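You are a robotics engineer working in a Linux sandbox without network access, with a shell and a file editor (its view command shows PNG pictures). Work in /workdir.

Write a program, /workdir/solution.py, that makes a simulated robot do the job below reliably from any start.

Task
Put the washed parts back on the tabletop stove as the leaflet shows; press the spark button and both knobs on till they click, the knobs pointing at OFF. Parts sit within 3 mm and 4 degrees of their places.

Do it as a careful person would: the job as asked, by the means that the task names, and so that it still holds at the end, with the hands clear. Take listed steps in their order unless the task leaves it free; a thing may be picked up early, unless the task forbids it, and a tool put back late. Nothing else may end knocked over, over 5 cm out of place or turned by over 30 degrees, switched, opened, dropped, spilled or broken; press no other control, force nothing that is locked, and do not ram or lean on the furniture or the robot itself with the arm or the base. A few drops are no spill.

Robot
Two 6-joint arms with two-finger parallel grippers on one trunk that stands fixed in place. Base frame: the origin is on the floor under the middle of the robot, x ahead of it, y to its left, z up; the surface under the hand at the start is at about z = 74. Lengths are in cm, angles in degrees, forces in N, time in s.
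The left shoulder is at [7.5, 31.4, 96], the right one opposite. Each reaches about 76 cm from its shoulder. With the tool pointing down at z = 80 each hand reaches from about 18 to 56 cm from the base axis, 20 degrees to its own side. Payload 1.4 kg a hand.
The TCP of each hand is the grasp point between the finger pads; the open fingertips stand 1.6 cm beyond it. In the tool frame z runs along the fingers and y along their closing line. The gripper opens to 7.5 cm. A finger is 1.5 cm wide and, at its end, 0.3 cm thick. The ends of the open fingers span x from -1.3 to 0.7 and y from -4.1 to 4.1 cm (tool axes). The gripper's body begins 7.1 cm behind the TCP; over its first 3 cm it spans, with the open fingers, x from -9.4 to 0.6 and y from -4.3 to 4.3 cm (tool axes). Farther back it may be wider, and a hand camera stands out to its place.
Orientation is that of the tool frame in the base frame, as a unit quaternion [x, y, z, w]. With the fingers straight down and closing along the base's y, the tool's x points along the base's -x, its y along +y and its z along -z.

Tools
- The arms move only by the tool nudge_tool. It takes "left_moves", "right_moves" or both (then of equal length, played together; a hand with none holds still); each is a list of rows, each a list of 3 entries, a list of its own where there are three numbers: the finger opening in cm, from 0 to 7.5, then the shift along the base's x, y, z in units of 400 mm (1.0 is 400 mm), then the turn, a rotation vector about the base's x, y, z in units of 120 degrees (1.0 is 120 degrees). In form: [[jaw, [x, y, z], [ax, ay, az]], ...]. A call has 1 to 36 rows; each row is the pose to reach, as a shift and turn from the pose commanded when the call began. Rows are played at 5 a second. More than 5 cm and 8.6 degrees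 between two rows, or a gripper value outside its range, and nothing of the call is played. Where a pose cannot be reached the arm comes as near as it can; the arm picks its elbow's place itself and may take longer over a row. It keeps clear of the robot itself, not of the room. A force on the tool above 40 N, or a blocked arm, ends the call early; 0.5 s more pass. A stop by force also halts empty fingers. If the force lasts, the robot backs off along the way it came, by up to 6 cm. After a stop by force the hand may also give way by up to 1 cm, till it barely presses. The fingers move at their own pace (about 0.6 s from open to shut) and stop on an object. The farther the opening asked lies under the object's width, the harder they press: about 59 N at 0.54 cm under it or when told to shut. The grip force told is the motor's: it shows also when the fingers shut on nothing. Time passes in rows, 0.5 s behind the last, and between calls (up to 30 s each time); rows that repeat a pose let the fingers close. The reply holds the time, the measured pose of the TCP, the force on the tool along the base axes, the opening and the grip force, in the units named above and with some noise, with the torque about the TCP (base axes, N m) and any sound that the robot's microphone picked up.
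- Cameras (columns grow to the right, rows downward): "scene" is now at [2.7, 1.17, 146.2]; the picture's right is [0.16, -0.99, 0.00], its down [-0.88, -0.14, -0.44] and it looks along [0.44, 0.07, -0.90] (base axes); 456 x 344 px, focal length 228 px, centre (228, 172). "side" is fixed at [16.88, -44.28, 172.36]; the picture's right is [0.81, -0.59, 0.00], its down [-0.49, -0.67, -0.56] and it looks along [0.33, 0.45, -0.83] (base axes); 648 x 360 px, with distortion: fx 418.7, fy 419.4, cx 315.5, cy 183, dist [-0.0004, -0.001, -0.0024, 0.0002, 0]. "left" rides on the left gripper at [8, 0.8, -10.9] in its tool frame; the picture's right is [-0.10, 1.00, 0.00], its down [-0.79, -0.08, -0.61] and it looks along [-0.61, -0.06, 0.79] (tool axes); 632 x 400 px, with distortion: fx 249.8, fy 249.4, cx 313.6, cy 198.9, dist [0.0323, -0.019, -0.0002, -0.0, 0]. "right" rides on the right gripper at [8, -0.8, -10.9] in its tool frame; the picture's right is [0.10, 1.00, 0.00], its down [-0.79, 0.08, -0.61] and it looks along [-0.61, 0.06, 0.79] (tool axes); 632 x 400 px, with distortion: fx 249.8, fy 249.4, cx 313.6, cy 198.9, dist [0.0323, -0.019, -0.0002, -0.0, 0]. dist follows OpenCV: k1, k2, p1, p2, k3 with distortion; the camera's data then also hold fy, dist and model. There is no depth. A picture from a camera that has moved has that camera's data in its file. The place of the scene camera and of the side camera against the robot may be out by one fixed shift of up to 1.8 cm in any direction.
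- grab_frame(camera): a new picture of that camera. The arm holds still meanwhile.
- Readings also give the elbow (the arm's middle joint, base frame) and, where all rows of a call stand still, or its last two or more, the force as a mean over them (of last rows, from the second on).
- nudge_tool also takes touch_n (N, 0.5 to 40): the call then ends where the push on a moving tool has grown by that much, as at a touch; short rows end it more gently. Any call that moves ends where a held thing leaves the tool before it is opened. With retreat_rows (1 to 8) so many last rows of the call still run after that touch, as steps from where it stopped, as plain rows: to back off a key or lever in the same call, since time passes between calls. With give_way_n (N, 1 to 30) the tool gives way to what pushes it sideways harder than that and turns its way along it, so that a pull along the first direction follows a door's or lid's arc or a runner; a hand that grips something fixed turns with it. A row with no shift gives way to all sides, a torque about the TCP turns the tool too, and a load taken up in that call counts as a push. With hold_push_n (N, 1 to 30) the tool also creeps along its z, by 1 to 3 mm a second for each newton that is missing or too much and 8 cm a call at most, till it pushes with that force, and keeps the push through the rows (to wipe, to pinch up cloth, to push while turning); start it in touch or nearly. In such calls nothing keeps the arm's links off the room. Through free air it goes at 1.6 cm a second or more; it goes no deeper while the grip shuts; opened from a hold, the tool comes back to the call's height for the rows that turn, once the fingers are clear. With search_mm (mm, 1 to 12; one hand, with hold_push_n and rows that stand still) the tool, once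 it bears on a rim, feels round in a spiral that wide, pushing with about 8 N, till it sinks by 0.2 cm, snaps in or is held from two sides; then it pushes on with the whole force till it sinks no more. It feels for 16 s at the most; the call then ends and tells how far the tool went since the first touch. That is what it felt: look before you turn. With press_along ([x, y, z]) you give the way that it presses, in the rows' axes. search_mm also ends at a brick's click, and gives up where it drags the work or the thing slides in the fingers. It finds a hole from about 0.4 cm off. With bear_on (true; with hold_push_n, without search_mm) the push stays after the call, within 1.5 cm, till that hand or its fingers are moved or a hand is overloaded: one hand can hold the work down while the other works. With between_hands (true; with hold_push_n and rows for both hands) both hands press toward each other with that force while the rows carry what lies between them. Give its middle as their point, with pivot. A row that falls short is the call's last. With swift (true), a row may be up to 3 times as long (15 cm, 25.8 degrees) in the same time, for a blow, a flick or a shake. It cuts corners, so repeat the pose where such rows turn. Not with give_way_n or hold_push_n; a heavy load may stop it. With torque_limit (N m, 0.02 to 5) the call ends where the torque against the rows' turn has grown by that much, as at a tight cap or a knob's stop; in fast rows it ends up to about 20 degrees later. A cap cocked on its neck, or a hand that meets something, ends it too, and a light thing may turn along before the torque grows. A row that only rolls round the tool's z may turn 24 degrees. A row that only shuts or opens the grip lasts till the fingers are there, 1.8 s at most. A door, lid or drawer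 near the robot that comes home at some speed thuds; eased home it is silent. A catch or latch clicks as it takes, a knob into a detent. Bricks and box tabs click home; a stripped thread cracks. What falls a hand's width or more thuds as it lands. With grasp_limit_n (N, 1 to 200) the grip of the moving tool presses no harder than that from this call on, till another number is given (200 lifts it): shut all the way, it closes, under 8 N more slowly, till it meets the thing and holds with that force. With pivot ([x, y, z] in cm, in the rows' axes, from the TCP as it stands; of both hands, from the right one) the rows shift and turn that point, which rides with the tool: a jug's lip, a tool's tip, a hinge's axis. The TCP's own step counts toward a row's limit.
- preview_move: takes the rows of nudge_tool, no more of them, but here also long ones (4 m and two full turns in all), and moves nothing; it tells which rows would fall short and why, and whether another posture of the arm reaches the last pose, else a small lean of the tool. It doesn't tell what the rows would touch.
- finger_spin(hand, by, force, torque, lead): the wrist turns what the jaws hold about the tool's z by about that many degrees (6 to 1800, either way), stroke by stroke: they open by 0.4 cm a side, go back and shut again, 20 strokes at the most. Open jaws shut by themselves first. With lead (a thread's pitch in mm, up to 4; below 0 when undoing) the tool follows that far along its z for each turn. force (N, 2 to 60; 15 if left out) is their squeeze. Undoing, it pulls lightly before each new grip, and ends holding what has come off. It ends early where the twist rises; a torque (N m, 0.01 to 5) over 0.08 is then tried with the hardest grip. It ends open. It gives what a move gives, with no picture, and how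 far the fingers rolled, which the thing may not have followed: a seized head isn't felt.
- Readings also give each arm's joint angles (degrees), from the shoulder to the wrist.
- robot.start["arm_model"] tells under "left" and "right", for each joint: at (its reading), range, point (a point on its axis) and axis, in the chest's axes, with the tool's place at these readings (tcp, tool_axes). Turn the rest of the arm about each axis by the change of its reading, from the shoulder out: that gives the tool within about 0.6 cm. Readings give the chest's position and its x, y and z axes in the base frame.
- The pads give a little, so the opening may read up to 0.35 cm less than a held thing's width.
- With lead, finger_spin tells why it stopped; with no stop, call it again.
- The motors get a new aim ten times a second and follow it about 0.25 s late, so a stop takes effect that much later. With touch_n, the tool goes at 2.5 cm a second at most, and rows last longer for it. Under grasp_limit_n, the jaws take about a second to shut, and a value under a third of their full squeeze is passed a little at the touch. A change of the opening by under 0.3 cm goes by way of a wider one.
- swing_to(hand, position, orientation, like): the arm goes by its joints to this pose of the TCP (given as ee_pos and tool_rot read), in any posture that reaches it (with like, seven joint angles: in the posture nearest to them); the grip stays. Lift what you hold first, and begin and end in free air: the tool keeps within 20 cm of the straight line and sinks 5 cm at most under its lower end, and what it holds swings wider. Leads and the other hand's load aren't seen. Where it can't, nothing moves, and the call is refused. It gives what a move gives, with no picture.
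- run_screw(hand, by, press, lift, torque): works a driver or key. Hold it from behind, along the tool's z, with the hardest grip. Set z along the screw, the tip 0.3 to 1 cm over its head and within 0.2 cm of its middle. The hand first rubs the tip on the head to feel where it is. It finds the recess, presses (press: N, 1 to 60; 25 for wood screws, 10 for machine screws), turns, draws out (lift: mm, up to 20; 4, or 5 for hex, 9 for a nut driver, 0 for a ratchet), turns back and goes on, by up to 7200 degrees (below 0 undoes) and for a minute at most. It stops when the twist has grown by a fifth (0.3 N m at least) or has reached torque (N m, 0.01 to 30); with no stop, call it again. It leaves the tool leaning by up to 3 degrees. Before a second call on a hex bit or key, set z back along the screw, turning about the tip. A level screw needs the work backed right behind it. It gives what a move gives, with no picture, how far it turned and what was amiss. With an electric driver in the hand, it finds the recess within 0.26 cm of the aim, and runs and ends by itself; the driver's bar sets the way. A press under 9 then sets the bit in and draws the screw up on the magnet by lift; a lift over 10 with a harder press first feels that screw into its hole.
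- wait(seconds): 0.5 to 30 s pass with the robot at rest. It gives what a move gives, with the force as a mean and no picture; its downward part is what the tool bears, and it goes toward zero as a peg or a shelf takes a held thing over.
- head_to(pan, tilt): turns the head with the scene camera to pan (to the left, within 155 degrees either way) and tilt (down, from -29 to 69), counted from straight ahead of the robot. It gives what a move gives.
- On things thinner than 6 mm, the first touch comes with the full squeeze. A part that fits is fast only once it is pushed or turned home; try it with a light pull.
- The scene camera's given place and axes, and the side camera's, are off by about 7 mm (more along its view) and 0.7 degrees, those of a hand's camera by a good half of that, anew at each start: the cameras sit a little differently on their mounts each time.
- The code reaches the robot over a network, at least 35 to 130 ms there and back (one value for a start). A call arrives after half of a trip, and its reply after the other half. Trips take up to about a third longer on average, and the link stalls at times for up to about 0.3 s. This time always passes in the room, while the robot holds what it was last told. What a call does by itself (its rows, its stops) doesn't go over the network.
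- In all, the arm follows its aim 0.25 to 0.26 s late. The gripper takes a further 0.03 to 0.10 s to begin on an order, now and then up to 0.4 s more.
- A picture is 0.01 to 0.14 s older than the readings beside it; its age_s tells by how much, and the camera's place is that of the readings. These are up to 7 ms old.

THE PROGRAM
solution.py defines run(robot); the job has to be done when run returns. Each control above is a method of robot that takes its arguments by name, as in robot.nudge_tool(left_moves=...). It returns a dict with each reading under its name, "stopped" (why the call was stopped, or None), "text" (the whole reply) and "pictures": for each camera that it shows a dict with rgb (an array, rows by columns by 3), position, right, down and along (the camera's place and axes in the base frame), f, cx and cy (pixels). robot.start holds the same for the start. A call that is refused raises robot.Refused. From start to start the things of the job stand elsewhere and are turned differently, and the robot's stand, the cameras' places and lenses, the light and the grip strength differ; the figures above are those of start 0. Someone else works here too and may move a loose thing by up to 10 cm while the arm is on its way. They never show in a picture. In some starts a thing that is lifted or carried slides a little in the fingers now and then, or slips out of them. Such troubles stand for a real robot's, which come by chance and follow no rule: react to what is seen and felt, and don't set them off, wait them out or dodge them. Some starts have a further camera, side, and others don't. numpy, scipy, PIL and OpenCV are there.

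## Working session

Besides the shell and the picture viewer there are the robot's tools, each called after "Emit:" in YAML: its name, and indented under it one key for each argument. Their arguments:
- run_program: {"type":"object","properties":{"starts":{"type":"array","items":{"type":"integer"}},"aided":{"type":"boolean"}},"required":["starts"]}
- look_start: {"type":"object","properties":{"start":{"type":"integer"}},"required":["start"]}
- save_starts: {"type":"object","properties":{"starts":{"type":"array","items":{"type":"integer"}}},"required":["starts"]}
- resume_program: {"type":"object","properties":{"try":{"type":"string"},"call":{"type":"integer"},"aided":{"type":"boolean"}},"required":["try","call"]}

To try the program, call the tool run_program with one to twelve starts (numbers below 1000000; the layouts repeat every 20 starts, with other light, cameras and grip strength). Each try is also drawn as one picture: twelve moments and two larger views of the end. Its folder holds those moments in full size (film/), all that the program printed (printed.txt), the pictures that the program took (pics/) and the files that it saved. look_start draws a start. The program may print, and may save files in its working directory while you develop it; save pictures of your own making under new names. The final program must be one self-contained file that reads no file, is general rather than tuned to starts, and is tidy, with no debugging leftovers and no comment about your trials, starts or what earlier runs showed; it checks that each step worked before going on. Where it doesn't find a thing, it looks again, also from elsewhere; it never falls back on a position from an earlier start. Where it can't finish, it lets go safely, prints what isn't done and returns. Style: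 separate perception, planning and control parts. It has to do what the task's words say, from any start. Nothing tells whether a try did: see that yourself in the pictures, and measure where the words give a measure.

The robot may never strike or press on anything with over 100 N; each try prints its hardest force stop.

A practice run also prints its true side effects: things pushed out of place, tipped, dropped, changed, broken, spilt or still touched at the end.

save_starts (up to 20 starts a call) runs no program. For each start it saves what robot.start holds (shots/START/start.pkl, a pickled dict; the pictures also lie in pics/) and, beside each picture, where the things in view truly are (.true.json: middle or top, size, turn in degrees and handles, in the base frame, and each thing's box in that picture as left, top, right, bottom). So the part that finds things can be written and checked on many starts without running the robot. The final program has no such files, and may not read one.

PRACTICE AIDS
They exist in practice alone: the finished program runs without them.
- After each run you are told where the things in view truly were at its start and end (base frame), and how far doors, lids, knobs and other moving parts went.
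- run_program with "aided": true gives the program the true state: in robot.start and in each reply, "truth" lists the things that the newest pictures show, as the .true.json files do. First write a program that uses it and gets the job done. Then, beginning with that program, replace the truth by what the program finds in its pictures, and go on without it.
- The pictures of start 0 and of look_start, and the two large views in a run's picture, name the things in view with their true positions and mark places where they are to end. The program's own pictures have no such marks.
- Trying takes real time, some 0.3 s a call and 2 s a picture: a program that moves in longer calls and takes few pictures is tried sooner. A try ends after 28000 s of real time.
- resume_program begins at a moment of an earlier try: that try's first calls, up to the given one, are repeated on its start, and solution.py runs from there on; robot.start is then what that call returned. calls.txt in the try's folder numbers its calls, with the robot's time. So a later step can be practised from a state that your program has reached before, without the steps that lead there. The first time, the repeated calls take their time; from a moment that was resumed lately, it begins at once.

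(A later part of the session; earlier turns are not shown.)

```bash
cd /workdir && cat src/g_planning.py; sed -n 58,125p src/i_job.py
```

```text
# ======================================================================================
# Planning: grips, viewpoints and routes
# ======================================================================================

HOVER = 5.5                         # a hand comes straight down from this height over its work
RELAY_COST = 2.2                    # of setting a part down on the way to take it anew
TOPPLING_TURNS = (115, 120, 125)    # by which a disc is turned before it is let fall over


class Relief:
    """The height of whatever stands around, on a grid."""

    CELL, CORNER, CELLS = 0.2, np.array([-10.0, -95.0]), np.array([600, 950])

    def __init__(self, bodies):
        self.height = np.full(self.CELLS, TABLE, np.float32)
        for points in (carry(T, shape.cloud) for shape, T in bodies):
            np.maximum.at(self.height, self.cells(points), points[:, 2].astype(np.float32))
        self.widened = {}

    def cells(self, points):
        return tuple(np.clip(((points[..., i] - self.CORNER[i]) / self.CELL).astype(np.int32), 0, self.CELLS[i] - 1)
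                     for i in (0, 1))

    def under(self, points, margin):
        """The greatest height within the margin around each point."""
        if margin not in self.widened:
            size = 2 * round(margin / self.CELL) + 1
            disc = cv2.getStructuringElement(cv2.MORPH_ELLIPSE, (size, size))
            self.widened[margin] = cv2.dilate(self.height, disc)
        return self.widened[margin][self.cells(points)]

    def shortfall(self, tools, cloud, margin):
        """How far each tool pose must rise to keep the points of the cloud clear."""
        points, room = cloud
        tools, points = tools.astype(np.float32), points.astype(np.float32)
        placed = points @ tools[..., :3, :3].swapaxes(-1, -2) + tools[..., None, :3, 3]
        return (self.under(placed, margin) + room - placed[..., 2]).max(-1)


def strain(hand, tools):
    """How awkward each pose is for the arm; infinite where it is out of reach."""
    posture = Posture(hand.name, hand.error.reading_for(tools))
    cost = (0.4 * (posture.joints[..., 5] / 90) ** 2 + (np.maximum(12 - posture.leeway, 0) / 10) ** 2
            + (np.maximum(2.5 - posture.slack, 0) / 1.5) ** 2)
    for T in hand.balked:
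        cost += 1.3 * np.exp(-(np.linalg.norm((tools - T) * [8, 8, 8, 1], axis=(-2, -1)) / 7) ** 2)
    return np.where(posture.possible(2.5, 0.65), cost, np.inf)


def stance_cost(hand, relief, tools, opening, easy_lean):
    """The cost of working at each pose with the fingers open, coming straight down to it."""
    cost = strain(hand, tools) + (np.degrees(np.arccos(np.clip(-tools[..., 2, 2], -1, 1))) / easy_lean) ** 2
    left = np.isfinite(cost)
    if left.any():
        cloud, line_of_sight = gripper_cloud(hand.name, opening), np.linspace((2, 0, -1.3), hand.mount[:3, 3], 14)
        cost[left] += (0.7 * strain(hand, raised(tools[left], HOVER))
                       + np.where(relief.shortfall(tools[left], cloud, 0.4) > 0, np.inf, 0)
                       + 0.5 * np.clip(relief.shortfall(tools[left], cloud, 1.2), 0, 1)
                       + 4 * np.clip(relief.shortfall(tools[left], (line_of_sight, 0.3), 0.2), 0, 1))
    return cost


def stances(hand, relief, kind, T, easy_lean, twists=(0,), near=None):
    """For each grip on a part at T: its least cost, and the part's frame turned to suit it."""
    grips, weakness = kind.grips
    frames = T @ kind.turns(twists)
    tools = frames @ grips[:, None]
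    cost = (stance_cost(hand, relief, tools, kind.opening, easy_lean) + weakness[:, None]
            + np.resize(twists, len(frames)) ** 2 / 150)
    if near is not None:
        cost += np.linalg.norm(tools[..., :3, :3] - near[:3, :3], axis=(-2, -1))
    return cost.min(1), frames[cost.argmin(1)]


@dataclass
class Move:
    """One carry of a part: `turn @ grip` is the tool in the part's frame, `goal @ grip` in the room."""
    cost: float
    hand: Hand
    part: Part
    turn: np.ndarray
    grip: np.ndarray
    goal: np.ndarray
    place: Place = None          # that the part is fitted to at the goal
    catch: Part = None           # or another part that it rakes in from the goal,
    stroke: np.ndarray = None    # by this shift; with neither, it is only set down there

    @property
    def pick(self):
        return self.part.pose @ self.turn @ self.grip


def best_move(hands, part, picks, drops):
    """The cheapest carry, from each hand's stances at both of its ends."""
    moves = []
    for hand, (pick_cost, frames), (drop_cost, goals) in zip(hands, picks, drops):
        i = (pick_cost + drop_cost).argmin()
        moves.append(Move(pick_cost[i] + drop_cost[i], hand, part, inverse(part.pose) @ frames[i],
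                          part.kind.grips[0][i], goals[i]))
    return min(moves, key=lambda move: move.cost)


def free_spots(scene, part):
    """Level places on the stove's front and on the boards where the part can be set down."""
    radius = part.kind.radius
    spots = list(carry(scene.stove, grid([-7.5], [-14.5, -4.75, 4.75, 14.5], [0]))) if radius < 3 else []
    for board in scene.boards:
        points = carry(board, grid(*(steps(-half, half, 4.0) for half in BOARD_HALF - radius - 0.5), [0]))
        spots += list(points[(np.abs(carry(inverse(scene.stove), points)[:, :2]) > STOVE_HALF + radius + 2).any(1)])
    return [spot for spot in spots if all(np.hypot(*(spot - p.pose[:3, 3])[:2]) > radius + p.kind.radius + 1.2
                                          for p in scene.parts if p is not part)]


def toppling_stances(scene, hand, relief, part):
    """As stances(), for standing an upturned disc on its edge so that it falls over onto its foot.

    The hand lies nearly level for this, and there is room for that only at the edge of the stove.
    """
    kind, frames = part.kind, []
    spots = [spot for spot in free_spots(scene, part) if spot[2] > BOARD_TOP + 1]
    for spot, yaw, angle in product(spots, range(-120, 121, 10), TOPPLING_TURNS):
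        frame = pose(turn(2, yaw) @ turn(1, -angle))
        cloud = carry(frame, kind.shape.cloud)
        frames.append(shifted(frame, spot + turn(2, yaw)[:, 0] * kind.radius - cloud[cloud[:, 2].argmin()]))
    grips, weakness = kind.grips
    cost = (stance_cost(hand, relief, np.reshape(frames, (-1, 4, 4)) @ grips[:, None], kind.opening, 50)
            + weakness[:, None] + np.resize(max(TOPPLING_TURNS) - np.array(TOPPLING_TURNS), len(frames)) / 5)
    return cost.min(1), np.array(frames)[cost.argmin(1)]


def plan_move(scene, hands, part, place):
    """The next carry on the part's way to its place: straight there, or to where it is taken anew."""
    kind, goal = part.kind, scene.goal(place)
    relief = Relief(scene.obstacles(part))
    picks = [stances(hand, relief, kind, part.pose, 35, kind.twists) for hand in hands]
    drops = [toppling_stances(scene, hand, relief, part) if kind.upturned else stances(hand, relief, kind, goal, 22)
             for hand in hands]
    best = replace(best_move(hands, part, picks, drops), place=None if kind.upturned else place)
    least = RELAY_COST + sum(min(cost.min() for cost, _ in end) for end in (picks, drops))
    if best.cost <= least or not np.isfinite(least):
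        return best
    spots = sorted(free_spots(scene, part), key=lambda spot: np.linalg.norm(spot - part.pose[:3, 3])
                   + 1.5 * np.linalg.norm(spot - goal[:3, 3]))
    for tried, spot in enumerate(spots):
        if best.cost < least + 0.15 * tried:
            break
        for yaw in np.arange(0, kind.period or 1, 30):
            relays = [stances(hand, relief, kind, upright(*spot, yaw), 50) for hand in hands]
            move = best_move(hands, part, picks, relays)
            move.cost += RELAY_COST + best_move(hands, part, relays, drops).cost
            best = min(best, move, key=lambda m: m.cost)
    return best


def easier_spots(scene, hand, part):
    """Shifts along the ground that bring a part to where the hand can take it, each with its cost."""
    kind, relief = part.kind, Relief(scene.obstacles(part))
    outline, inward = carry(part.pose, circle(kind.radius - 0.5, 0)), unit(SHOULDER[hand.name] - part.pose[:3, 3])
    for way in circle(1, 0, 72):
        cost_before = np.inf
        for length in range(2, 21) if way @ inward > -0.3 else ():
            if (relief.under(outline + length * way, 0.0) > part.pose[2, 3] + 0.4).any():
                break
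            cost = stances(hand, relief, kind, shifted(part.pose, length * way), 35)[0].min()
            if np.isfinite(cost):
                yield cost + min(cost_before, 8) + 0.1 * length, length * way    # the part may stop short
            cost_before = cost


def rake_strokes(part, shift, before, after):
    """Ways to shift a part with a tilted pan support: its first poses, their strokes and their costs.

    The lowest stretch of the hoop starts just behind the part, or inside the rim of a pan. The part
    goes midway between the stroke and the direction that the hoop faces.
    """
    skew, tilt, spin, aside = grid(range(-50, 51, 10), range(10, 91, 5), range(0, 90, 15), steps(-3, 3, 0.5)).T
    heading = np.degrees(np.arctan2(shift[1], shift[0]))
    facing, tilted, spun = (from_rotvec(np.outer(np.radians(angles), axis))
                            for angles, axis in ((heading + skew / 2, UP), (-tilt, (0, 1, 0)), (spin, UP)))
    ahead = part.kind.radius - 2.8 if part.kind is PAN else -part.kind.radius - 1.3
    lowest = np.c_[np.full(len(aside), ahead), aside, np.full(len(aside), 0.9)]
    offsets = dot(facing, (lowest - tilted @ (-HOOP_RADIUS, 0, 0.27))[:, None])
    frames = pose(facing @ tilted @ spun, part.pose[:3, 3] + offsets)
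    strokes = from_rotvec(np.outer(np.radians(-skew / 2), UP)) @ (shift + 2.5 * unit(shift))
    drift = np.linalg.norm(shift) * np.sin(np.radians(skew / 2))
    cost = (skew / 30) ** 2 + (aside / 2.5) ** 2 + ((aside - drift) / 2.5) ** 2
    for (margin, penalty), share in product(((0.4, np.inf), (0.8, 0.3), (1.2, 0.1)), steps(0, 1, 0.125)):
        left = np.flatnonzero(np.isfinite(cost))
        shortfall = (after if share else before).shortfall(shifted(frames[left], share * strokes[left]),
                                                           (SUPPORT.shape.cloud[::4], 0.1), margin)
        cost[left[shortfall > 0]] += penalty
    return [(frames[i], strokes[i], cost[i]) for i in np.argsort(cost)[:150] if np.isfinite(cost[i])]


def plan_rake(scene, hands, part):
    """How to rake a part that cannot be taken where it lies to a better spot, with a loose pan support."""
    hand = min(hands, key=lambda hand: np.linalg.norm(SHOULDER[hand.name] - part.pose[:3, 3]))
    spots = sorted(easier_spots(scene, hand, part), key=lambda spot: spot[0])
    moves = []
    for rake in [support for support in scene.loose(SUPPORT) if support is not part]:
        before, after = Relief(scene.obstacles(rake)), Relief(scene.obstacles(rake, part))
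        picks = stances(hand, before, SUPPORT, rake.pose, 60)
        for tried, (spot_cost, shift) in enumerate(spots[:120] if np.isfinite(picks[0].min()) else ()):
            if moves and tried >= 8:
                break
            for frame, stroke, cost in rake_strokes(part, shift, before, after):
                move = best_move([hand], rake, [picks], [stances(hand, before, SUPPORT, frame, 60)])
                tools = shifted(move.goal, np.outer(steps(0.25, 1, 0.25), stroke)) @ move.grip
                move.cost += spot_cost + cost + stance_cost(hand, after, tools, SUPPORT.opening, 60).max()
                if np.isfinite(move.cost):
                    moves.append(replace(move, catch=part, stroke=stroke))
    if not moves:
        raise Doubt(part, f'the {part.kind.name} is out of reach')
    return min(moves, key=lambda move: move.cost)


def adjust_move(scene, move):
    """The same carry, planned anew for where the part and the hand are now."""
    hand, part = move.hand, move.part
    relief = Relief(scene.obstacles(part))
    picks = stances(hand, relief, part.kind, part.pose, 35, part.kind.twists, hand.tool)
    adjusted = best_move([hand], part, [picks], [stances(hand, relief, part.kind, move.goal, 22 if move.place else 50)])
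    return replace(move, cost=adjusted.cost, turn=adjusted.turn, grip=adjusted.grip, goal=adjusted.goal)


def drop_frame(scene, hand, goal):
    """The goal's frame, turned to suit the way in which the hand holds its part."""
    kind = hand.part.kind
    relief = Relief(scene.obstacles(hand.part))
    for lift in (0.0, 0.15, 0.3, 0.5):
        frames = raised(goal, lift) @ kind.turns()
        cost = stance_cost(hand, relief, frames @ inverse(hand.hold), kind.opening, 50)
        if np.isfinite(cost.min()):
            return frames[cost.argmin()]
    return None


def spare_goal(scene, hand, near):
    """The free place nearest to a point where the hand can set its part down."""
    for spot in sorted(free_spots(scene, hand.part), key=lambda spot: np.linalg.norm(spot - near))[:20]:
        for yaw in np.arange(0, hand.part.kind.period or 1, 30):
            goal = upright(*spot, yaw_of(hand.tool @ hand.hold) + yaw)
            if drop_frame(scene, hand, goal) is not None:
                return goal
    raise Mishap(f'there is no room to set the {hand.part.kind.name} down')


def landing(scene, hand):
    """The nearest tool pose that lets the held part, however it hangs, touch down on a free place."""
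    kind, relief = hand.part.kind, Relief(scene.obstacles(hand.part))
    for spot in sorted(free_spots(scene, hand.part), key=lambda spot: np.linalg.norm(spot - hand.tool[:3, 3])):
        for yaw in (0, 45, -45, 90, -90):
            tool = pose(turn(2, yaw) @ hand.tool[:3, :3])
            load = carry(tool @ hand.hold, kind.shape.cloud)
            tool = shifted(tool, spot - [*load[:, :2].mean(0), load[:, 2].min()])
            tool = raised(tool, max(relief.shortfall(tool, gripper_cloud(hand.name, kind.opening), 0.4), 0))
            if tool[2, 3] < spot[2] + 2 * kind.radius + 2 and np.isfinite(strain(hand, raised(tool, [0, 3]))).all():
                return tool
    raise Mishap(f'there is no room to let the {kind.name} go')


def misfit(part, goal):
    """How far a part is from a goal: to the side, upward, and by its greatest angle."""
    local = inverse(goal) @ part.pose
    yaw = abs(wrap(yaw_of(local), part.kind.period)) if part.kind.period else 0.0
    return np.hypot(*local[:2, 3]), local[2, 3], max(lean_of(local), yaw)


def viewpoint(scene, hand, target, distance, avoid=()):
    """The cost and the pose of a clear look at a point, from other sides than the cameras in `avoid`."""
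    relief, cloud = Relief(scene.obstacles()), gripper_cloud(hand.name, FULL_OPENING)
    rotations = np.array([pointing(yaw, tilt) for yaw in range(0, 360, 15) for tilt in range(-15, 46, 5)])
    sight = rotations @ turn(1, -18)[:, 2]
    ranges = distance * np.array([1.0, 1.2, 1.5])[:, None]
    cameras = target - ranges[..., None] * sight
    tools = pose(rotations, cameras - rotations @ hand.mount[:3, 3])
    ray = target - sight[:, None] * np.arange(4.0, 16.0)[:, None]
    cost = (strain(hand, tools) + np.interp(-sight[:, 2], (0.4, 0.6, 1), (6, 1.2, 0)) + 3 * (ranges / distance - 1)
            + 3 * (relief.under(ray, 0.4) > ray[..., 2]).any(1)
            + 0.15 * np.linalg.norm(rotations - hand.tool[:3, :3], axis=(1, 2))
            + np.where(relief.shortfall(tools, cloud, 1.6) > -1.5, np.inf, 0))
    for camera in avoid:
        cost += 3 * np.exp(-np.linalg.norm(cameras - camera[:3, 3], axis=-1) / (0.4 * distance))
    best = np.unravel_index(cost.argmin(), cost.shape)
    return cost[best], tools[best]


def sight_quality(hand, relief, cameras, points):
    """From 0 to 1: how well the hand's camera at each pose shows each point of a level surface."""
    ray = points - cameras[:, None, :3, 3]
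    distance = np.linalg.norm(ray, axis=-1)
    quality = np.minimum(34 / distance, 1) ** 2 * np.clip((-ray[..., 2] / distance - 0.45) / 0.3, 0, 1)
    back = (points + 0.8 * UP)[:, None] - (ray / distance[..., None])[:, :, None] * np.c_[[2.0, 4.5, 7.0, 12.0]]
    return quality * hand.window(ray @ cameras[:, :3, :3]) * (relief.under(back, 0.4) < back[..., 2]).all(-1)


def survey_pose(scene, hand, coverage):
    """The pose from which the hand sees most of what needs a look, and the worth of that look."""
    relief, side = Relief(scene.fixtures()), 1 if hand.name == 'left' else -1
    spots = grid(steps(22, 62, 8), scene.stove[1, 3] + side * steps(0, 48, 8), [88.0, 95.0])
    rotations = np.array([pointing(yaw, tilt) for yaw in range(-90, 91, 30) for tilt in (-15, 0, 15, 30)])
    tools = pose(rotations[:, None], spots).reshape(-1, 4, 4)
    tools = tools[strain(hand, tools) < 1]
    cameras = tools @ hand.mount
    worth = sight_quality(hand, relief, cameras, coverage.tiles) @ coverage.need
    for camera in coverage.cameras:
        worth *= 1 - 0.8 * np.exp(-np.linalg.norm(cameras[:, :3, 3] - camera[:3, 3], axis=1) / 8)
    worth /= 1 + 0.1 * np.linalg.norm(tools[:, :3, :3] - hand.tool[:3, :3], axis=(1, 2))
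    relief, cloud = Relief(scene.obstacles()), gripper_cloud(hand.name, FULL_OPENING)
    for i in np.argsort(-worth):
        if relief.shortfall(tools[i], cloud, 1.6) < -2:
            return worth[i], tools[i]
    return 0.0, None


def between(start, end, shares):
    """Poses on the straight way from one pose to another."""
    return displaced(start, np.outer(shares, displacement(end, start)))


def stride(start, end):
    """The length of a step between poses, a turn of 3 degrees counting as 1 cm."""
    step = displacement(end, start)
    return max(np.linalg.norm(step[3:]), np.degrees(np.linalg.norm(step[:3])) / 3)


def paced(hand, readings):
    """Rows through these poses, with more of them where a step is long or the elbow is nearly straight.

    A nearly straight arm strays from its readings when the elbow turns fast.
    """
    poses = [hand.aim, *readings]
    elbow = np.minimum(Posture(hand.name, np.array(poses)).joints[:, 2], 35)
    counts = [int(max(stride(a, b) / 2.5, abs(change))) + 1 for a, b, change in zip(poses, readings, np.diff(elbow))]
    return np.concatenate([between(a, b, np.arange(1, n + 1) / n) for a, b, n in zip(poses, readings, counts)])


def sweep(hand, start, end, pull, lean):
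    """Poses from start to end, drawn towards the shoulder and leaning outward on the way."""
    def heading(T):
        out = Posture(hand.name, T).out
        bearing = np.degrees(np.arctan2(out[1], out[0]))
        return bearing + wrap(np.degrees(np.arctan2(-T[0, 1], T[1, 1])) - bearing)

    first, last = heading(start), heading(end)
    shares = steps(0, 1, 1 / (stride(start, end) + abs(last - first) / 3 + 2 * abs(pull) + lean / 2 + 1))
    unturned = [pose(turn(2, -yaw) @ T[:3, :3], T[:3, 3]) for yaw, T in ((first, start), (last, end))]
    tools = displaced(between(*unturned, shares), np.outer(np.radians(first + shares * (last - first)), np.eye(6)[2]))
    out, bulge = Posture(hand.name, tools).out, np.minimum(4 * np.minimum(shares, 1 - shares), 1)[:, None]
    return displaced(tools, bulge * np.c_[np.radians(lean) * np.cross(out, UP), -pull * out])


def outline_in_transit(hand, caution):
    """Points on the gripper and its load, and the room to keep under each; a load may slide and droop."""
    points, room = gripper_cloud(hand.name, round(hand.width * 2 + 0.5) / 2)
    if hand.part:
        load = carry(hand.hold, hand.part.kind.shape.cloud[::3])
        droop = 0.3 * caution * np.linalg.norm(load, axis=1)
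        points, room = np.vstack([points, load]), np.r_[room, 0.1 + droop]
    return points, room + 1.2 + 0.8 * caution


def route(scene, hand, end):
    """Stretches of poses that take the hand and its load to `end`: up, across and down."""
    start, relief = hand.tool, Relief(scene.obstacles(hand.part))
    detours = grid([0, 3, 6, 10, 15, -5, -10], [0, 10, 20], [1.0, 0.5, 0.0]).tolist()
    for pull, lean, caution in sorted(detours, key=lambda d: abs(d[0]) + d[1] / 2 - 25 * d[2]):
        tools = sweep(hand, start, end, pull, lean)
        cloud = outline_in_transit(hand, caution * min(gap_between(start, end) / 6, 1))
        z = tools[:, 2, 3] + np.maximum(relief.shortfall(tools, cloud, 1.6), 0)
        z = np.minimum(np.maximum.accumulate(z), np.maximum.accumulate(z[::-1])[::-1])
        tools[:, 2, 3] = (z - 1.2 * np.abs(np.subtract.outer(*[np.arange(len(z))] * 2))).max(1)
        slack = Posture(hand.name, hand.error.reading_for(tools)).slack
        if slack.min() < caution * min(slack[0], slack[-1], 1.2) - 0.15:
            continue
        legs = [between(start, tools[0], steps(0, 1, 0.2)), tools, between(tools[-1], end, steps(0, 1, 0.2))]
        way = np.concatenate(legs)
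        way = way[np.linalg.norm(way - start, axis=(1, 2)) > 2]
        if not len(way) or Posture(hand.name, hand.error.reading_for(way)).possible(0.5, 0.3 * caution + 0.05).all():
            return legs
    raise Mishap(f'the {hand.name} arm has no free way')
        if quality.max() > 0.15:
            find_parts(view, self.scene, kinds, self.coverage.tiles[quality > 0.15])
        self.coverage.note(view.camera, quality)

    def look_close(self, point, kinds):
        """Look at a point with the hand that sees it best, from a side that is new."""
        options = [(*viewpoint(self.scene, hand, point, 20, self.coverage.cameras[-3:]), hand)
                   for hand in self.driver.hands]
        cost, tool, hand = min(options, key=lambda option: option[0] + (option[2] is not self.driver.active))
        if not np.isfinite(cost):
            raise Mishap('there is no place to look from')
        return self.look_from(hand, tool, kinds)

    def seek(self, least, hands=None):
        """Look for the missing parts as long as a look is worth this much."""
        while self.scene.missing():
            options = [(*survey_pose(self.scene, hand, self.coverage), hand) for hand in hands or self.driver.hands]
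            worth, tool, hand = max(options, key=lambda option: option[0] * (1 + (option[2] is self.driver.active)))
            if worth < least:
                break
            self.look_from(hand, tool, KINDS)

    def lose(self, part, points, radius):
        """Forget a part, which may now lie within the radius of one of the points."""
        self.scene.parts.remove(part)
        self.coverage.expect(points, radius)

    def check_neighbours(self, hand, view, part):
        """Make sure that the other loose parts in a picture are still where they were."""
        for other in [p for p in self.scene.parts if p is not part and not p.place]:
            if has_gone(view, other, self.scene.obstacles(other)):
                self.lose(other, other.pose[:3, 3], 11)
                self.take_in(hand, view, self.scene.missing())

    def part_for(self, place):
        """The loose part that is to go to the place, looked for all over if need be."""
        scene, goal = self.scene, self.scene.goal(place)
        self.seek(1.5)
        doubted = []
        for _ in range(7):
            if not scene.loose(place.kind):
                self.seek(0.3)
            if not scene.loose(place.kind):
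                self.coverage = Coverage(scene.stove)
                (scene.propped if place.kind in scene.fallen else scene.fallen).add(place.kind)
                continue
            part = min(scene.loose(place.kind), key=lambda p: gap_between(p.pose, goal))
            part.checked |= any(gap_between(part.pose, T) < 3 for T in doubted)
            if part.merit >= self.SURE or part.checked:
                return part
            doubted.append(part.pose)
            self.lose(part, part.pose[:3, 3], 4)
            self.look_close(part.pose[:3, 3], KINDS)
        raise NotFound(f'no {place.kind.name} was found')


class Fitter:
    """Takes parts up and puts them down."""

    def __init__(self, driver, lookout):
        self.driver, self.lookout, self.scene = driver, lookout, driver.scene

    def sight(self, hand, part, fresh):
        """Measure the part that the hand is about to take."""
        view, kind = self.driver.look(hand), part.kind
        doubt = kind.doubt(0.2, 0.1) if fresh else kind.doubt(0.7, (0.5, 0.5, 0.2))
        if not self.scene.track(part, view, doubt, kind.doubt(3, (0.8, 0.8, 0.1)), fresh):
            self.lookout.lose(part, part.pose[:3, 3], 11)
```

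```bash
cd /workdir && cat src/a_geometry.py src/b_shapes.py
```

```text
"""Reassemble the tabletop stove in the order of its leaflet.

Lengths are in cm, angles in degrees unless a name says otherwise. A pose is a 4 x 4 matrix.
"""
from dataclasses import dataclass, replace
from functools import cached_property, lru_cache
from itertools import product

import cv2
import numpy as np
from scipy.spatial import ConvexHull
from scipy.spatial.transform import Rotation

# ======================================================================================
# Geometry
# ======================================================================================

UP = np.array([0.0, 0.0, 1.0])


def pose(rotation=np.eye(3), position=(0.0, 0.0, 0.0)):
    """One pose, or an array of poses."""
    T = np.zeros(np.broadcast_shapes(np.shape(rotation)[:-2], np.shape(position)[:-1]) + (4, 4))
    T[..., :3, :3], T[..., :3, 3], T[..., 3, 3] = rotation, position, 1.0
    return T


def turn(axis, degrees):
    """Rotation matrix about x (0), y (1) or z (2)."""
    c, s = np.cos(np.radians(degrees)), np.sin(np.radians(degrees))
    i, j = (axis + 1) % 3, (axis + 2) % 3
    R = np.eye(3)
    R[i, i], R[i, j], R[j, i], R[j, j] = c, -s, s, c
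    return R


def upright(x, y, z, yaw=0.0):
    return pose(turn(2, yaw), (x, y, z))


def shifted(T, offset):
    return pose(T[..., :3, :3], T[..., :3, 3] + offset)


def raised(T, height):
    return shifted(T, np.multiply.outer(height, UP))


def inverse(T):
    return pose(T[:3, :3].T, -T[:3, :3].T @ T[:3, 3])


def carry(T, points):
    return np.asarray(points, float) @ T[:3, :3].T + T[:3, 3]


def from_rotvec(radians):
    return Rotation.from_rotvec(np.reshape(radians, (-1, 3))).as_matrix().reshape(np.shape(radians) + (3,))


def to_rotvec(R):
    return Rotation.from_matrix(R).as_rotvec()


def displaced(T, step):
    """T turned about its own origin (radians, outer axes) and then shifted."""
    return pose(from_rotvec(step[..., :3]) @ T[..., :3, :3], T[..., :3, 3] + step[..., 3:])


def displacement(T, origin):
    """The step that takes `origin` to T; the inverse of displaced()."""
    return np.r_[to_rotvec(T[:3, :3] @ origin[:3, :3].T), T[:3, 3] - origin[:3, 3]]


def unit(v):
    return v / np.maximum(np.linalg.norm(v, axis=-1, keepdims=True), 1e-9)


def dot(a, b):
    return (a * b).sum(-1)


def wrap(degrees, period=360.0):
    return (degrees + period / 2) % period - period / 2


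def yaw_of(T):
    return np.degrees(np.arctan2(T[1, 0] - T[0, 1], T[0, 0] + T[1, 1]))


def lean_of(T):
    return np.degrees(np.arccos(np.clip(T[2, 2], -1, 1)))


def gap_between(a, b):
    """Horizontal distance between the origins of two poses."""
    return float(np.hypot(*(a[:2, 3] - b[:2, 3])))


def level(difference):
    """The horizontal part of a difference of poses."""
    return difference[:3, 3] * [1, 1, 0]


def steps(start, end, longest):
    return np.linspace(start, end, int(np.ceil(abs(end - start) / longest)) + 1)


def grid(*axes):
    return np.stack(np.meshgrid(*axes, indexing='ij'), -1).reshape(-1, len(axes))


def circle(radius, z, count=12):
    angles = np.arange(count) * 2 * np.pi / count
    return np.c_[radius * np.cos(angles), radius * np.sin(angles), np.full(count, z)]


def spread(turn_deg, shift_cm):
    """Standard deviations of a pose: about x, y, z, then along x, y, z."""
    return np.r_[np.radians(np.broadcast_to(turn_deg, 3)), np.broadcast_to(shift_cm, 3)]


# ======================================================================================
# Shapes: solids with the edges that a camera sees on them
# ======================================================================================

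class Drum:
    """An upright cylinder, with a bore or without."""

    def __init__(self, radius, z0, z1, bore=0.0, at=(0.0, 0.0)):
        self.radius, self.z0, self.z1, self.bore, self.at = radius, z0, z1, bore, np.array(at)

    def blocks(self, points, eye):
        """For each point, whether the solid stands between it and the eye."""
        ray = eye - points
        rise = np.where(np.abs(ray[:, 2]) < 1e-9, 1e-9, ray[:, 2])
        ta, tb = (self.z0 - points[:, 2]) / rise, (self.z1 - points[:, 2]) / rise
        t0, t1 = np.maximum(np.minimum(ta, tb), 0), np.minimum(np.maximum(ta, tb), 1)
        start, flat = points[:, :2] - self.at, ray[:, :2]
        nearest = np.clip(-(start * flat).sum(1) / np.maximum((flat * flat).sum(1), 1e-9), t0, t1)
        r0, r1, least = (np.hypot(*(start + t[:, None] * flat).T) for t in (t0, t1, nearest))
        return (t0 < t1) & (least < self.radius) & (np.maximum(r0, r1) > self.bore)

    def surface(self, spacing):
        rings = []
        for r in steps(self.bore, self.radius, spacing):
            a = steps(0, 2 * np.pi, spacing / max(r, spacing))
            for z in steps(self.z0, self.z1, spacing) if r == self.radius else (self.z0, self.z1):
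                rings.append(np.c_[r * np.cos(a), r * np.sin(a), 0 * a] + [*self.at, z])
        return np.vstack(rings)


class Block:
    """The convex hull of some corners."""

    def __init__(self, corners, grow=0.0):
        hull = ConvexHull(corners)
        self.triangles = hull.points[hull.simplices]
        self.planes = np.unique(hull.equations.round(6), axis=0) - [0, 0, 0, grow]

    def blocks(self, points, eye):
        a = points @ self.planes[:, :3].T + self.planes[:, 3]
        b = self.planes[:, :3] @ eye + self.planes[:, 3]
        t = a / np.where(np.abs(a - b) < 1e-9, 1e-9, a - b)
        enter = np.where(a > 0, np.where(b > 0, 2.0, t), 0.0).max(1)
        leave = np.where((a <= 0) & (b > 0), t, 1.0).min(1)
        return enter < leave

    def surface(self, spacing):
        patches = []
        for a, b, c in self.triangles:
            longest = np.linalg.norm([a - b, b - c, c - a], axis=1).max()
            shares = grid(*[steps(0, 1, spacing / longest)] * 2)
            patches.append(a + shares[shares.sum(1) < 1.0001] @ [b - a, c - a])
        points = np.vstack(patches)
        sparse = np.unique((points / spacing).round(), axis=0, return_index=True)[1]
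        return np.vstack([points[sparse], np.unique(self.triangles.reshape(-1, 3), axis=0)])


class Shape:
    """Sample points on the edges of a body, and the solids that hide things behind it.

    An edge lies between two faces and may be rounded. `tone` says how the body compares with
    its background along its outline: darker (-1), lighter (1) or either (0).
    """

    SKIN = 0.03

    def __init__(self, tone=0, spacing=0.25):
        self.tone, self.spacing = tone, spacing
        self.solids, self.marks = [], []
        self.edges = np.zeros((0, 18))

    def _add(self, centre, tangent, face0, face1, rounding, length, side=0, weight=1.0, tone=None,
             crease=1.0):
        n = len(centre)
        vectors = [np.broadcast_to(v, (n, 3)) for v in (centre, tangent, face0, face1)]
        numbers = [rounding, side, weight, self.tone if tone is None else tone, length / n, crease]
        self.edges = np.vstack([self.edges, np.hstack(vectors + [np.tile(numbers, (n, 1))])])
        return self

    def rim(self, radius, z, facing0, facing1, at, **look):
        """A circular edge; its faces look outward (0), up (90), inward (180) or down (-90)."""
        n = int(np.clip(2 * np.pi * radius / self.spacing, 16, 96))
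        a = np.linspace(0, 2 * np.pi, n, endpoint=False) + 0.01
        out = np.c_[np.cos(a), np.sin(a), np.zeros(n)]
        f0, f1 = (np.cos(f) * out + np.sin(f) * UP for f in np.radians([facing0, facing1]))
        return self._add(radius * out + [*at, z], np.cross(UP, out), f0, f1, 0.0, 2 * np.pi * radius, **look)

    def line(self, start, end, face0, face1, rounding=0.0, spacing=None, **look):
        start, end, f0, f1 = (np.array(v, float) for v in (start, end, face0, face1))
        length = np.linalg.norm(end - start)
        n = int(max(2, length / (spacing or self.spacing)))
        centre = start + np.outer((np.arange(n) + 0.5) / n, end - start)
        f0, f1 = unit(f0), unit(f1)
        return self._add(centre - rounding * (f0 + f1) / (1 + f0 @ f1), unit(end - start), f0, f1,
                         rounding, length, **look)

    def flanks(self, radius, z0, z1, at, **look):
        """The two outlines of a cylinder's wall."""
        n = int(max(2, (z1 - z0) / self.spacing))
        axis = np.array([[*at, z] for z in z0 + (z1 - z0) * (np.arange(n) + 0.5) / n])
        for side in (-1, 1):
            self._add(axis, UP, UP, UP, radius, z1 - z0, side, **look)
        return self

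    def lathe(self, profile, at=(0.0, 0.0), **look):
        """A turned body. Its section runs anticlockwise through (radius, z, weight as a crease)."""
        r, z, crease = np.array(profile, float).T
        r_next, z_next = np.roll(r, -1), np.roll(z, -1)
        facing = np.degrees(np.arctan2(r - r_next, z_next - z))
        for i in np.flatnonzero(r):
            self.rim(r[i], z[i], facing[i - 1], facing[i], at, crease=crease[i], **look)
            if abs(facing[i]) < 12 and z_next[i] - z[i] > 0.4:
                self.flanks((r[i] + r_next[i]) / 2, z[i], z_next[i], at, **look)
        levels = np.unique(z)
        for z0, z1 in zip(levels, levels[1:]):
            outer, inner = (np.flatnonzero((a <= z0) & (b >= z1))[0] for a, b in ((z, z_next), (z_next, z)))
            radius = np.interp([z0, z1], [z[outer], z_next[outer]], [r[outer], r_next[outer]]).min()
            bore = np.interp([z0, z1], [z_next[inner], z[inner]], [r_next[inner], r[inner]]).max()
            if radius - bore > 2 * self.SKIN:
                self.solids.append(Drum(radius - self.SKIN, z0 + self.SKIN, z1 - self.SKIN,
                                        bore and bore + self.SKIN, at))
        return self

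    def prism(self, outline, thickness, frame, rounding=0.0, **look):
        """A convex outline (x, z; anticlockwise) drawn out along y, then placed by `frame`."""
        outline = np.array(outline, float)
        along = np.roll(outline, -1, 0) - outline
        faces = np.c_[along[:, 1], np.zeros(len(outline)), -along[:, 0]] @ frame[:3, :3].T
        sides = [carry(frame, np.insert(outline, 1, s * thickness / 2, 1)) for s in (-1, 1)]
        for i in range(len(outline)):
            self.line(sides[0][i], sides[1][i], faces[i - 1], faces[i], rounding, **look)
            for s, corners in zip((-1, 1), sides):
                self.line(corners[i - 1], corners[i], faces[i - 1], s * frame[:3, 1], rounding,
                          **look)
        self.solids.append(Block(np.vstack(sides), -self.SKIN - 0.35 * rounding))
        return self

    def upended(self, height):
        """The same turned body, of this height, upside down."""
        shape = Shape()
        shape.edges = self.edges * ([1, 1, -1] * 4 + [1] * 6) + height * np.eye(18)[2]
        shape.solids = [Drum(drum.radius, height - drum.z1, height - drum.z0, drum.bore) for drum in self.solids]
        return shape

    def blocks(self, points, eye):
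        hidden = np.zeros(len(points), bool)
        for solid in self.solids:
            hidden |= solid.blocks(points, eye)
        return hidden

    @cached_property
    def cloud(self):
        """Points all over the solids."""
        return np.vstack([solid.surface(0.4) for solid in self.solids])

    def facing(self, eye):
        """The edges that face an eye at this place in the shape's frame."""
        e = self.edges
        centre, tangent, face0, face1 = e[:, 0:3], e[:, 3:6], e[:, 6:9], e[:, 9:12]
        rounding, side, weight, tone, length, crease = e[:, 12:].T
        sight = unit(eye - centre)
        seen0, seen1 = (face0 * sight).sum(1) > 0, (face1 * sight).sum(1) > 0
        outline = (seen0 != seen1) | (side != 0)
        middle, grazing = unit(face0 + face1), unit(np.cross(tangent, sight))
        grazing *= np.where(side != 0, side, np.sign((grazing * middle).sum(1)))[:, None]
        points = centre + rounding[:, None] * np.where(outline[:, None], grazing, middle)
        weight = weight * np.where(outline, 1.0, crease)
        keep = np.flatnonzero((outline | (seen0 & seen1)) & (weight > 0))
        keep = keep[~self.blocks(points[keep], eye)]
        return Edges(points[keep], tangent[keep], grazing[keep], weight[keep],
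                     (tone * outline)[keep], length[keep], keep)


@dataclass
class Edges:
    """Edge points of one shape as seen from one place, in the shape's frame."""
    points: np.ndarray
    tangent: np.ndarray
    outward: np.ndarray
    weight: np.ndarray
    tone: np.ndarray
    length: np.ndarray
    index: np.ndarray

    def only(self, keep):
        return Edges(*(values[keep] for values in vars(self).values()))
```

```bash
cd /workdir && cat src/h_control.py; cat dev/t_knob.py dev/t_flip.py dev/mk.sh; wc -l dev/rec.py
```

```text
# ======================================================================================
# Control: moving the arms
# ======================================================================================

PARKED = {'left': pose(pointing(0), (25, 48, 99)), 'right': pose(pointing(0), (25, -48, 99))}


class Driver:
    """Moves the hands to true poses and keeps what is known of them up to date."""

    ROWS = 20    # in one call

    def __init__(self, robot, scene):
        self.robot, self.scene = robot, scene
        self.hands = [Hand(name, robot.start, self.picture(name)) for name in HANDS]
        self.active = self.hands[0]
        self.trail = []     # where the tool has been since it last showed its load
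        self.sounds = []

    def picture(self, camera):
        return self.robot.grab_frame(camera=camera)['pictures'][camera]

    def play(self, hand, readings, **guards):
        """Run through poses as the arm reads them; tells whether it came to their end."""
        readings = paced(hand, readings)
        for first in range(0, len(readings), self.ROWS):
            batch = readings[first:first + self.ROWS]
            moves = [displacement(T, hand.aim) for T in batch]
            rows = [[hand.jaw, (move[3:] / 40).tolist(), (np.degrees(move[:3]) / 120).tolist()] for move in moves]
            try:
                reply = self.robot.nudge_tool(**{f'{hand.name}_moves': rows}, **guards)
            except self.robot.Refused as refusal:
                raise Mishap(f'a move was refused: {refusal}') from None
            for each in self.hands:
                each.note(reply)
            self.sounds.append(str(reply.get('heard')))
            led, lag = reply['stopped'] or 'hold_push_n' in guards, stride(batch[-1], hand.error.reading)
            hand.aim = between(batch[-1], hand.error.reading, [1.0 if led else 0.35 / max(lag, 1)])[0]
            reached = np.argmin([stride(T, hand.error.reading) for T in batch])
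            self.trail = self.trail[-4:] + [T[:3, 3] for T in batch[:reached + 1]]
            if hand.part and (hand.width < 0.25 * hand.part.kind.width or 'left the tool' in str(reply['stopped'])):
                raise Slip(f'the {hand.part.kind.name} has slipped from the fingers')
            if reply['stopped'] or lag > 3:
                return False
        return True

    def glide(self, hand, end, pace=2.0, **guards):
        """Go straight to a pose, `pace` cm a row."""
        start, end = hand.aim, hand.error.reading_for(end)
        return self.play(hand, between(start, end, steps(0, 1, pace / (stride(start, end) + 1e-3))[1:]), **guards)

    def settle(self, hand, end, tolerance=0.12, **guards):
        """Go to a nearby pose, and go on correcting till the arm has truly come there."""
        for _ in range(4):
            if stride(hand.tool, end) < tolerance or not self.glide(hand, end, **guards):
                break

    def travel(self, hand, end):
        """Go to a pose by a free way, with the other hand out of it."""
        if hand is not self.active:
            self.park(self.active)
            self.active = hand
        rows = []
        for leg in route(self.scene, hand, end):
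            way = np.r_[0, np.cumsum([stride(a, b) for a, b in zip(leg, leg[1:])])]
            if way[-1] > 0.2:
                at = np.interp(steps(0, way[-1], 2.4)[1:], way, np.arange(len(leg)) * (1 - 1e-9))
                rows += rows[-1:] + [between(leg[int(i)], leg[int(i) + 1], [i % 1])[0] for i in at]
        if not self.play(hand, hand.error.reading_for(np.array(rows or [end]))) or stride(hand.tool, end) > 1.5:
            hand.balked.append(end)
            raise Mishap(f'the {hand.name} hand did not get through')

    def park(self, hand):
        if stride(hand.tool, PARKED[hand.name]) > 5:
            self.travel(hand, PARKED[hand.name])

    def set_jaws(self, hand, opening):
        hand.jaw = opening
        self.play(hand, [hand.aim] * 3)

    def press(self, hand, force, slide=(0, 0, 0), **search):
        """Push straight down, and meanwhile slide sideways by so much."""
        readings = shifted(hand.aim, np.outer([0, 0, 0.33, 0.67, 1, 1, 1], slide))
        self.play(hand, readings, hold_push_n=force, press_along=[0, 0, -1], **search)

    def rise(self, hand, height):
        """Go up as far as the arm can, and a little inward if it is too straight for that."""
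        lift, pull = grid(steps(height, 0, 0.5), steps(0, 2, 0.1)).T
        ends = shifted(hand.tool, np.outer(lift, UP) - np.outer(pull, Posture(hand.name, hand.tool).out))
        possible = Posture(hand.name, hand.error.reading_for(ends)).possible(0.5, 0.4)
        if possible.any():
            self.glide(hand, ends[possible][(lift - 3 * pull)[possible].argmax()], 1.3)

    def clicked(self):
        return any(word in sound for sound in self.sounds for word in ('snap', 'click'))

    def look(self, hand, calibrate=False):
        """A picture from the hand, which also corrects what is known of its pose."""
        picture = self.picture(hand.name)
        if calibrate:
            hand.calibrate(picture)
        view = hand.view(picture)
        hand.sees_stove = hand.locate(view, self.scene)
        return view

    def overlook(self, pan, tilt):
        """A picture from the head."""
        self.robot.head_to(pan=pan, tilt=tilt)
        return View(self.picture('scene'))


# development only: let knobs and the button fall several times
import random,collections
_print=print
def print(*a):
    (say if 'forced' in str(a[0]) else _print)(*(('!!!!',) if 'forced' in str(a[0]) else ()),*a)
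SKIP=set(PLACES[:10]); _op=Scene.open_places
Scene.open_places=lambda s:[p for p in _op(s) if p not in SKIP]
Job.ATTEMPTS=30
_play=Driver.play; _dropped=collections.Counter(); RND=None; DROP=None
def play(d,hand,readings,**guards):
    global RND,DROP
    place=d.scene.open_places()[:1] if hand.part else None
    if place and _dropped[place[0]]<4 and not guards and len(readings)>5:
        RND=RND or random.Random(round(d.scene.stove[0,3]*1000))
        _dropped[place[0]]+=1; rows=paced(hand,readings); r=min(RND.randint(5,11),len(rows)-2); batch=rows[:r+2]
        moves=[displacement(T,hand.aim) for T in batch]
        R=[[hand.part.kind.opening if i>=r-1 else hand.jaw,(m[3:]/40).tolist(),(np.degrees(m[:3])/120).tolist()] for i,m in enumerate(moves)]
        reply=d.robot.nudge_tool(**{hand.name+'_moves':R})
        for h in d.hands: h.note(reply)
        hand.aim=between(batch[-1],hand.error.reading,[1.0 if reply['stopped'] else .35])[0]; d.trail=d.trail[-4:]+[T[:3,3] for T in batch]
        DROP=(hand.part.kind,(batch[r-1]@hand.hold)[:3,3],place[0])
        raise Slip('forced drop of '+hand.part.kind.name+' at %s'%DROP[1].round(1))
    return _play(d,hand,readings,**guards)
Driver.play=play
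_rec=Job.recover; TIPPED=[]
_admit=Scene.admit
Scene.admit=lambda s,p: None if any(np.hypot(*(p.pose[:2,3]-c[:2]))<3 for c in TIPPED) else _admit(s,p)
def recover(job,m):
    global DROP
    _rec(job,m)
    if DROP:
        kind,p,place=DROP; DROP=None
        job.lookout.look_close(np.array([*p[:2],78.]),())
        known=[q.pose[:3,3] for q in job.scene.parts if q.kind is kind]+TIPPED
        for cam in (None,'scene'):
            if cam: job.driver.picture(cam)
            c=[t for t in REC.seen if t['name']==kind.name and all(np.hypot(*(t['centre']-k)[:2])>2.5 for k in known)]
            if c: break
        if not c: _print('unseen',kind.name); return
        t=min(c,key=lambda t:np.hypot(*(t['centre']-p)[:2])); _print(kind.name[6:],'z%.0f'%p[2],t['centre'],t['tilt'])
        if t['tilt']>25:
            TIPPED.append(np.array(t['centre'])); SKIP.add(place)
            for _ in range(6): job.lookout.look_close(np.array(t['centre']),())
Job.recover=recover


# development only: turn each disc over on purpose before it is fitted
import random
RND=random.Random(1); USE_TRUTH=False
def true_kind(kind):
    c=[t for t in (REC.seen or []) if t['name']==kind.proper.name]
    return None if not c else kind.proper.reverse if c[0]['tilt']>90 else kind.proper
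_tru=tru
def tru(part):
    return _tru(Part(part.kind.proper,part.pose,None))
if USE_TRUTH:
    _admit2=Scene.admit
    def admit(s,p):
        if p.kind.reverse and true_kind(p.kind) not in (None,p.kind):
            say('     (wrong way up: %s m%.2f at %.1f %.1f)'%(p.kind.name,p.merit,*p.pose[:2,3])); return
        _admit2(s,p)
    Scene.admit=admit
def sightsee(job,kind,n=2):
    part=job.scene.loose(kind)[0]
    for _ in range(n):
        v=job.lookout.look_close(part.pose[:3,3],())
        job.scene.track(part,v,kind.doubt(0.7,(0.5,0.5,0.2)),kind.doubt(3,(0.8,0.8,0.1)),False)
_fill=Job.fill; _flipped=set()
def fill(job,place):
    kind,sc,fit=place.kind,job.scene,job.fitter
    if kind.reverse and kind not in _flipped:
        _flipped.add(kind); fake=replace(kind,reverse=kind,upturned=True)
        try:
            for _ in range(4):
                part=job.lookout.part_for(place); part.kind=fake
                try:
                    move=plan_move(sc,job.driver.hands,part,place)
                    if not np.isfinite(move.cost): raise Mishap('test: cannot flip')
                    fit.pick(move)
                    if lean_of(move.goal)>90:
                        fit.topple(move.hand,move.goal); break
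                    fit.set_down(move.hand,move.goal)
                except Mishap:
                    part.kind=kind; raise
            part=job.lookout.part_for(place); print('test flip:',part.kind.name,tru(part))
            sightsee(job,kind)
            if RND.random()<0.6:
                relief=Relief(sc.obstacles(part)); hands=job.driver.hands; spots=[s for s in free_spots(sc,part) if s[2]<76]; RND.shuffle(spots)
                picks=[stances(h,relief,part.kind,part.pose,35) for h in hands]
                for spot in spots[:20]:
                    move=best_move(hands,part,picks,[stances(h,relief,part.kind,upright(*spot),50) for h in hands])
                    if move.cost<2:
                        fit.pick(move); fit.set_down(move.hand,move.goal); sightsee(job,kind); break
        except Mishap as e:
            job.recover(e)
            if job.driver.active.part: job.persist(fit.let_go,job.driver.active)
    return _fill(job,place)
Job.fill=fill
del PLACES[8:]
KINDS_ALL=KINDS
_missing=Scene.missing
Scene.missing=lambda s:[k for k in KINDS if sum(p.kind.proper is k for p in s.parts)<(2 if k in (PAN,SUPPORT,KNOB) else 1)]
cd /workdir; cat src/*.py dev/rec.py > solution.py; python -c "import ast;ast.parse(open('solution.py').read())"
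81 dev/rec.py
```

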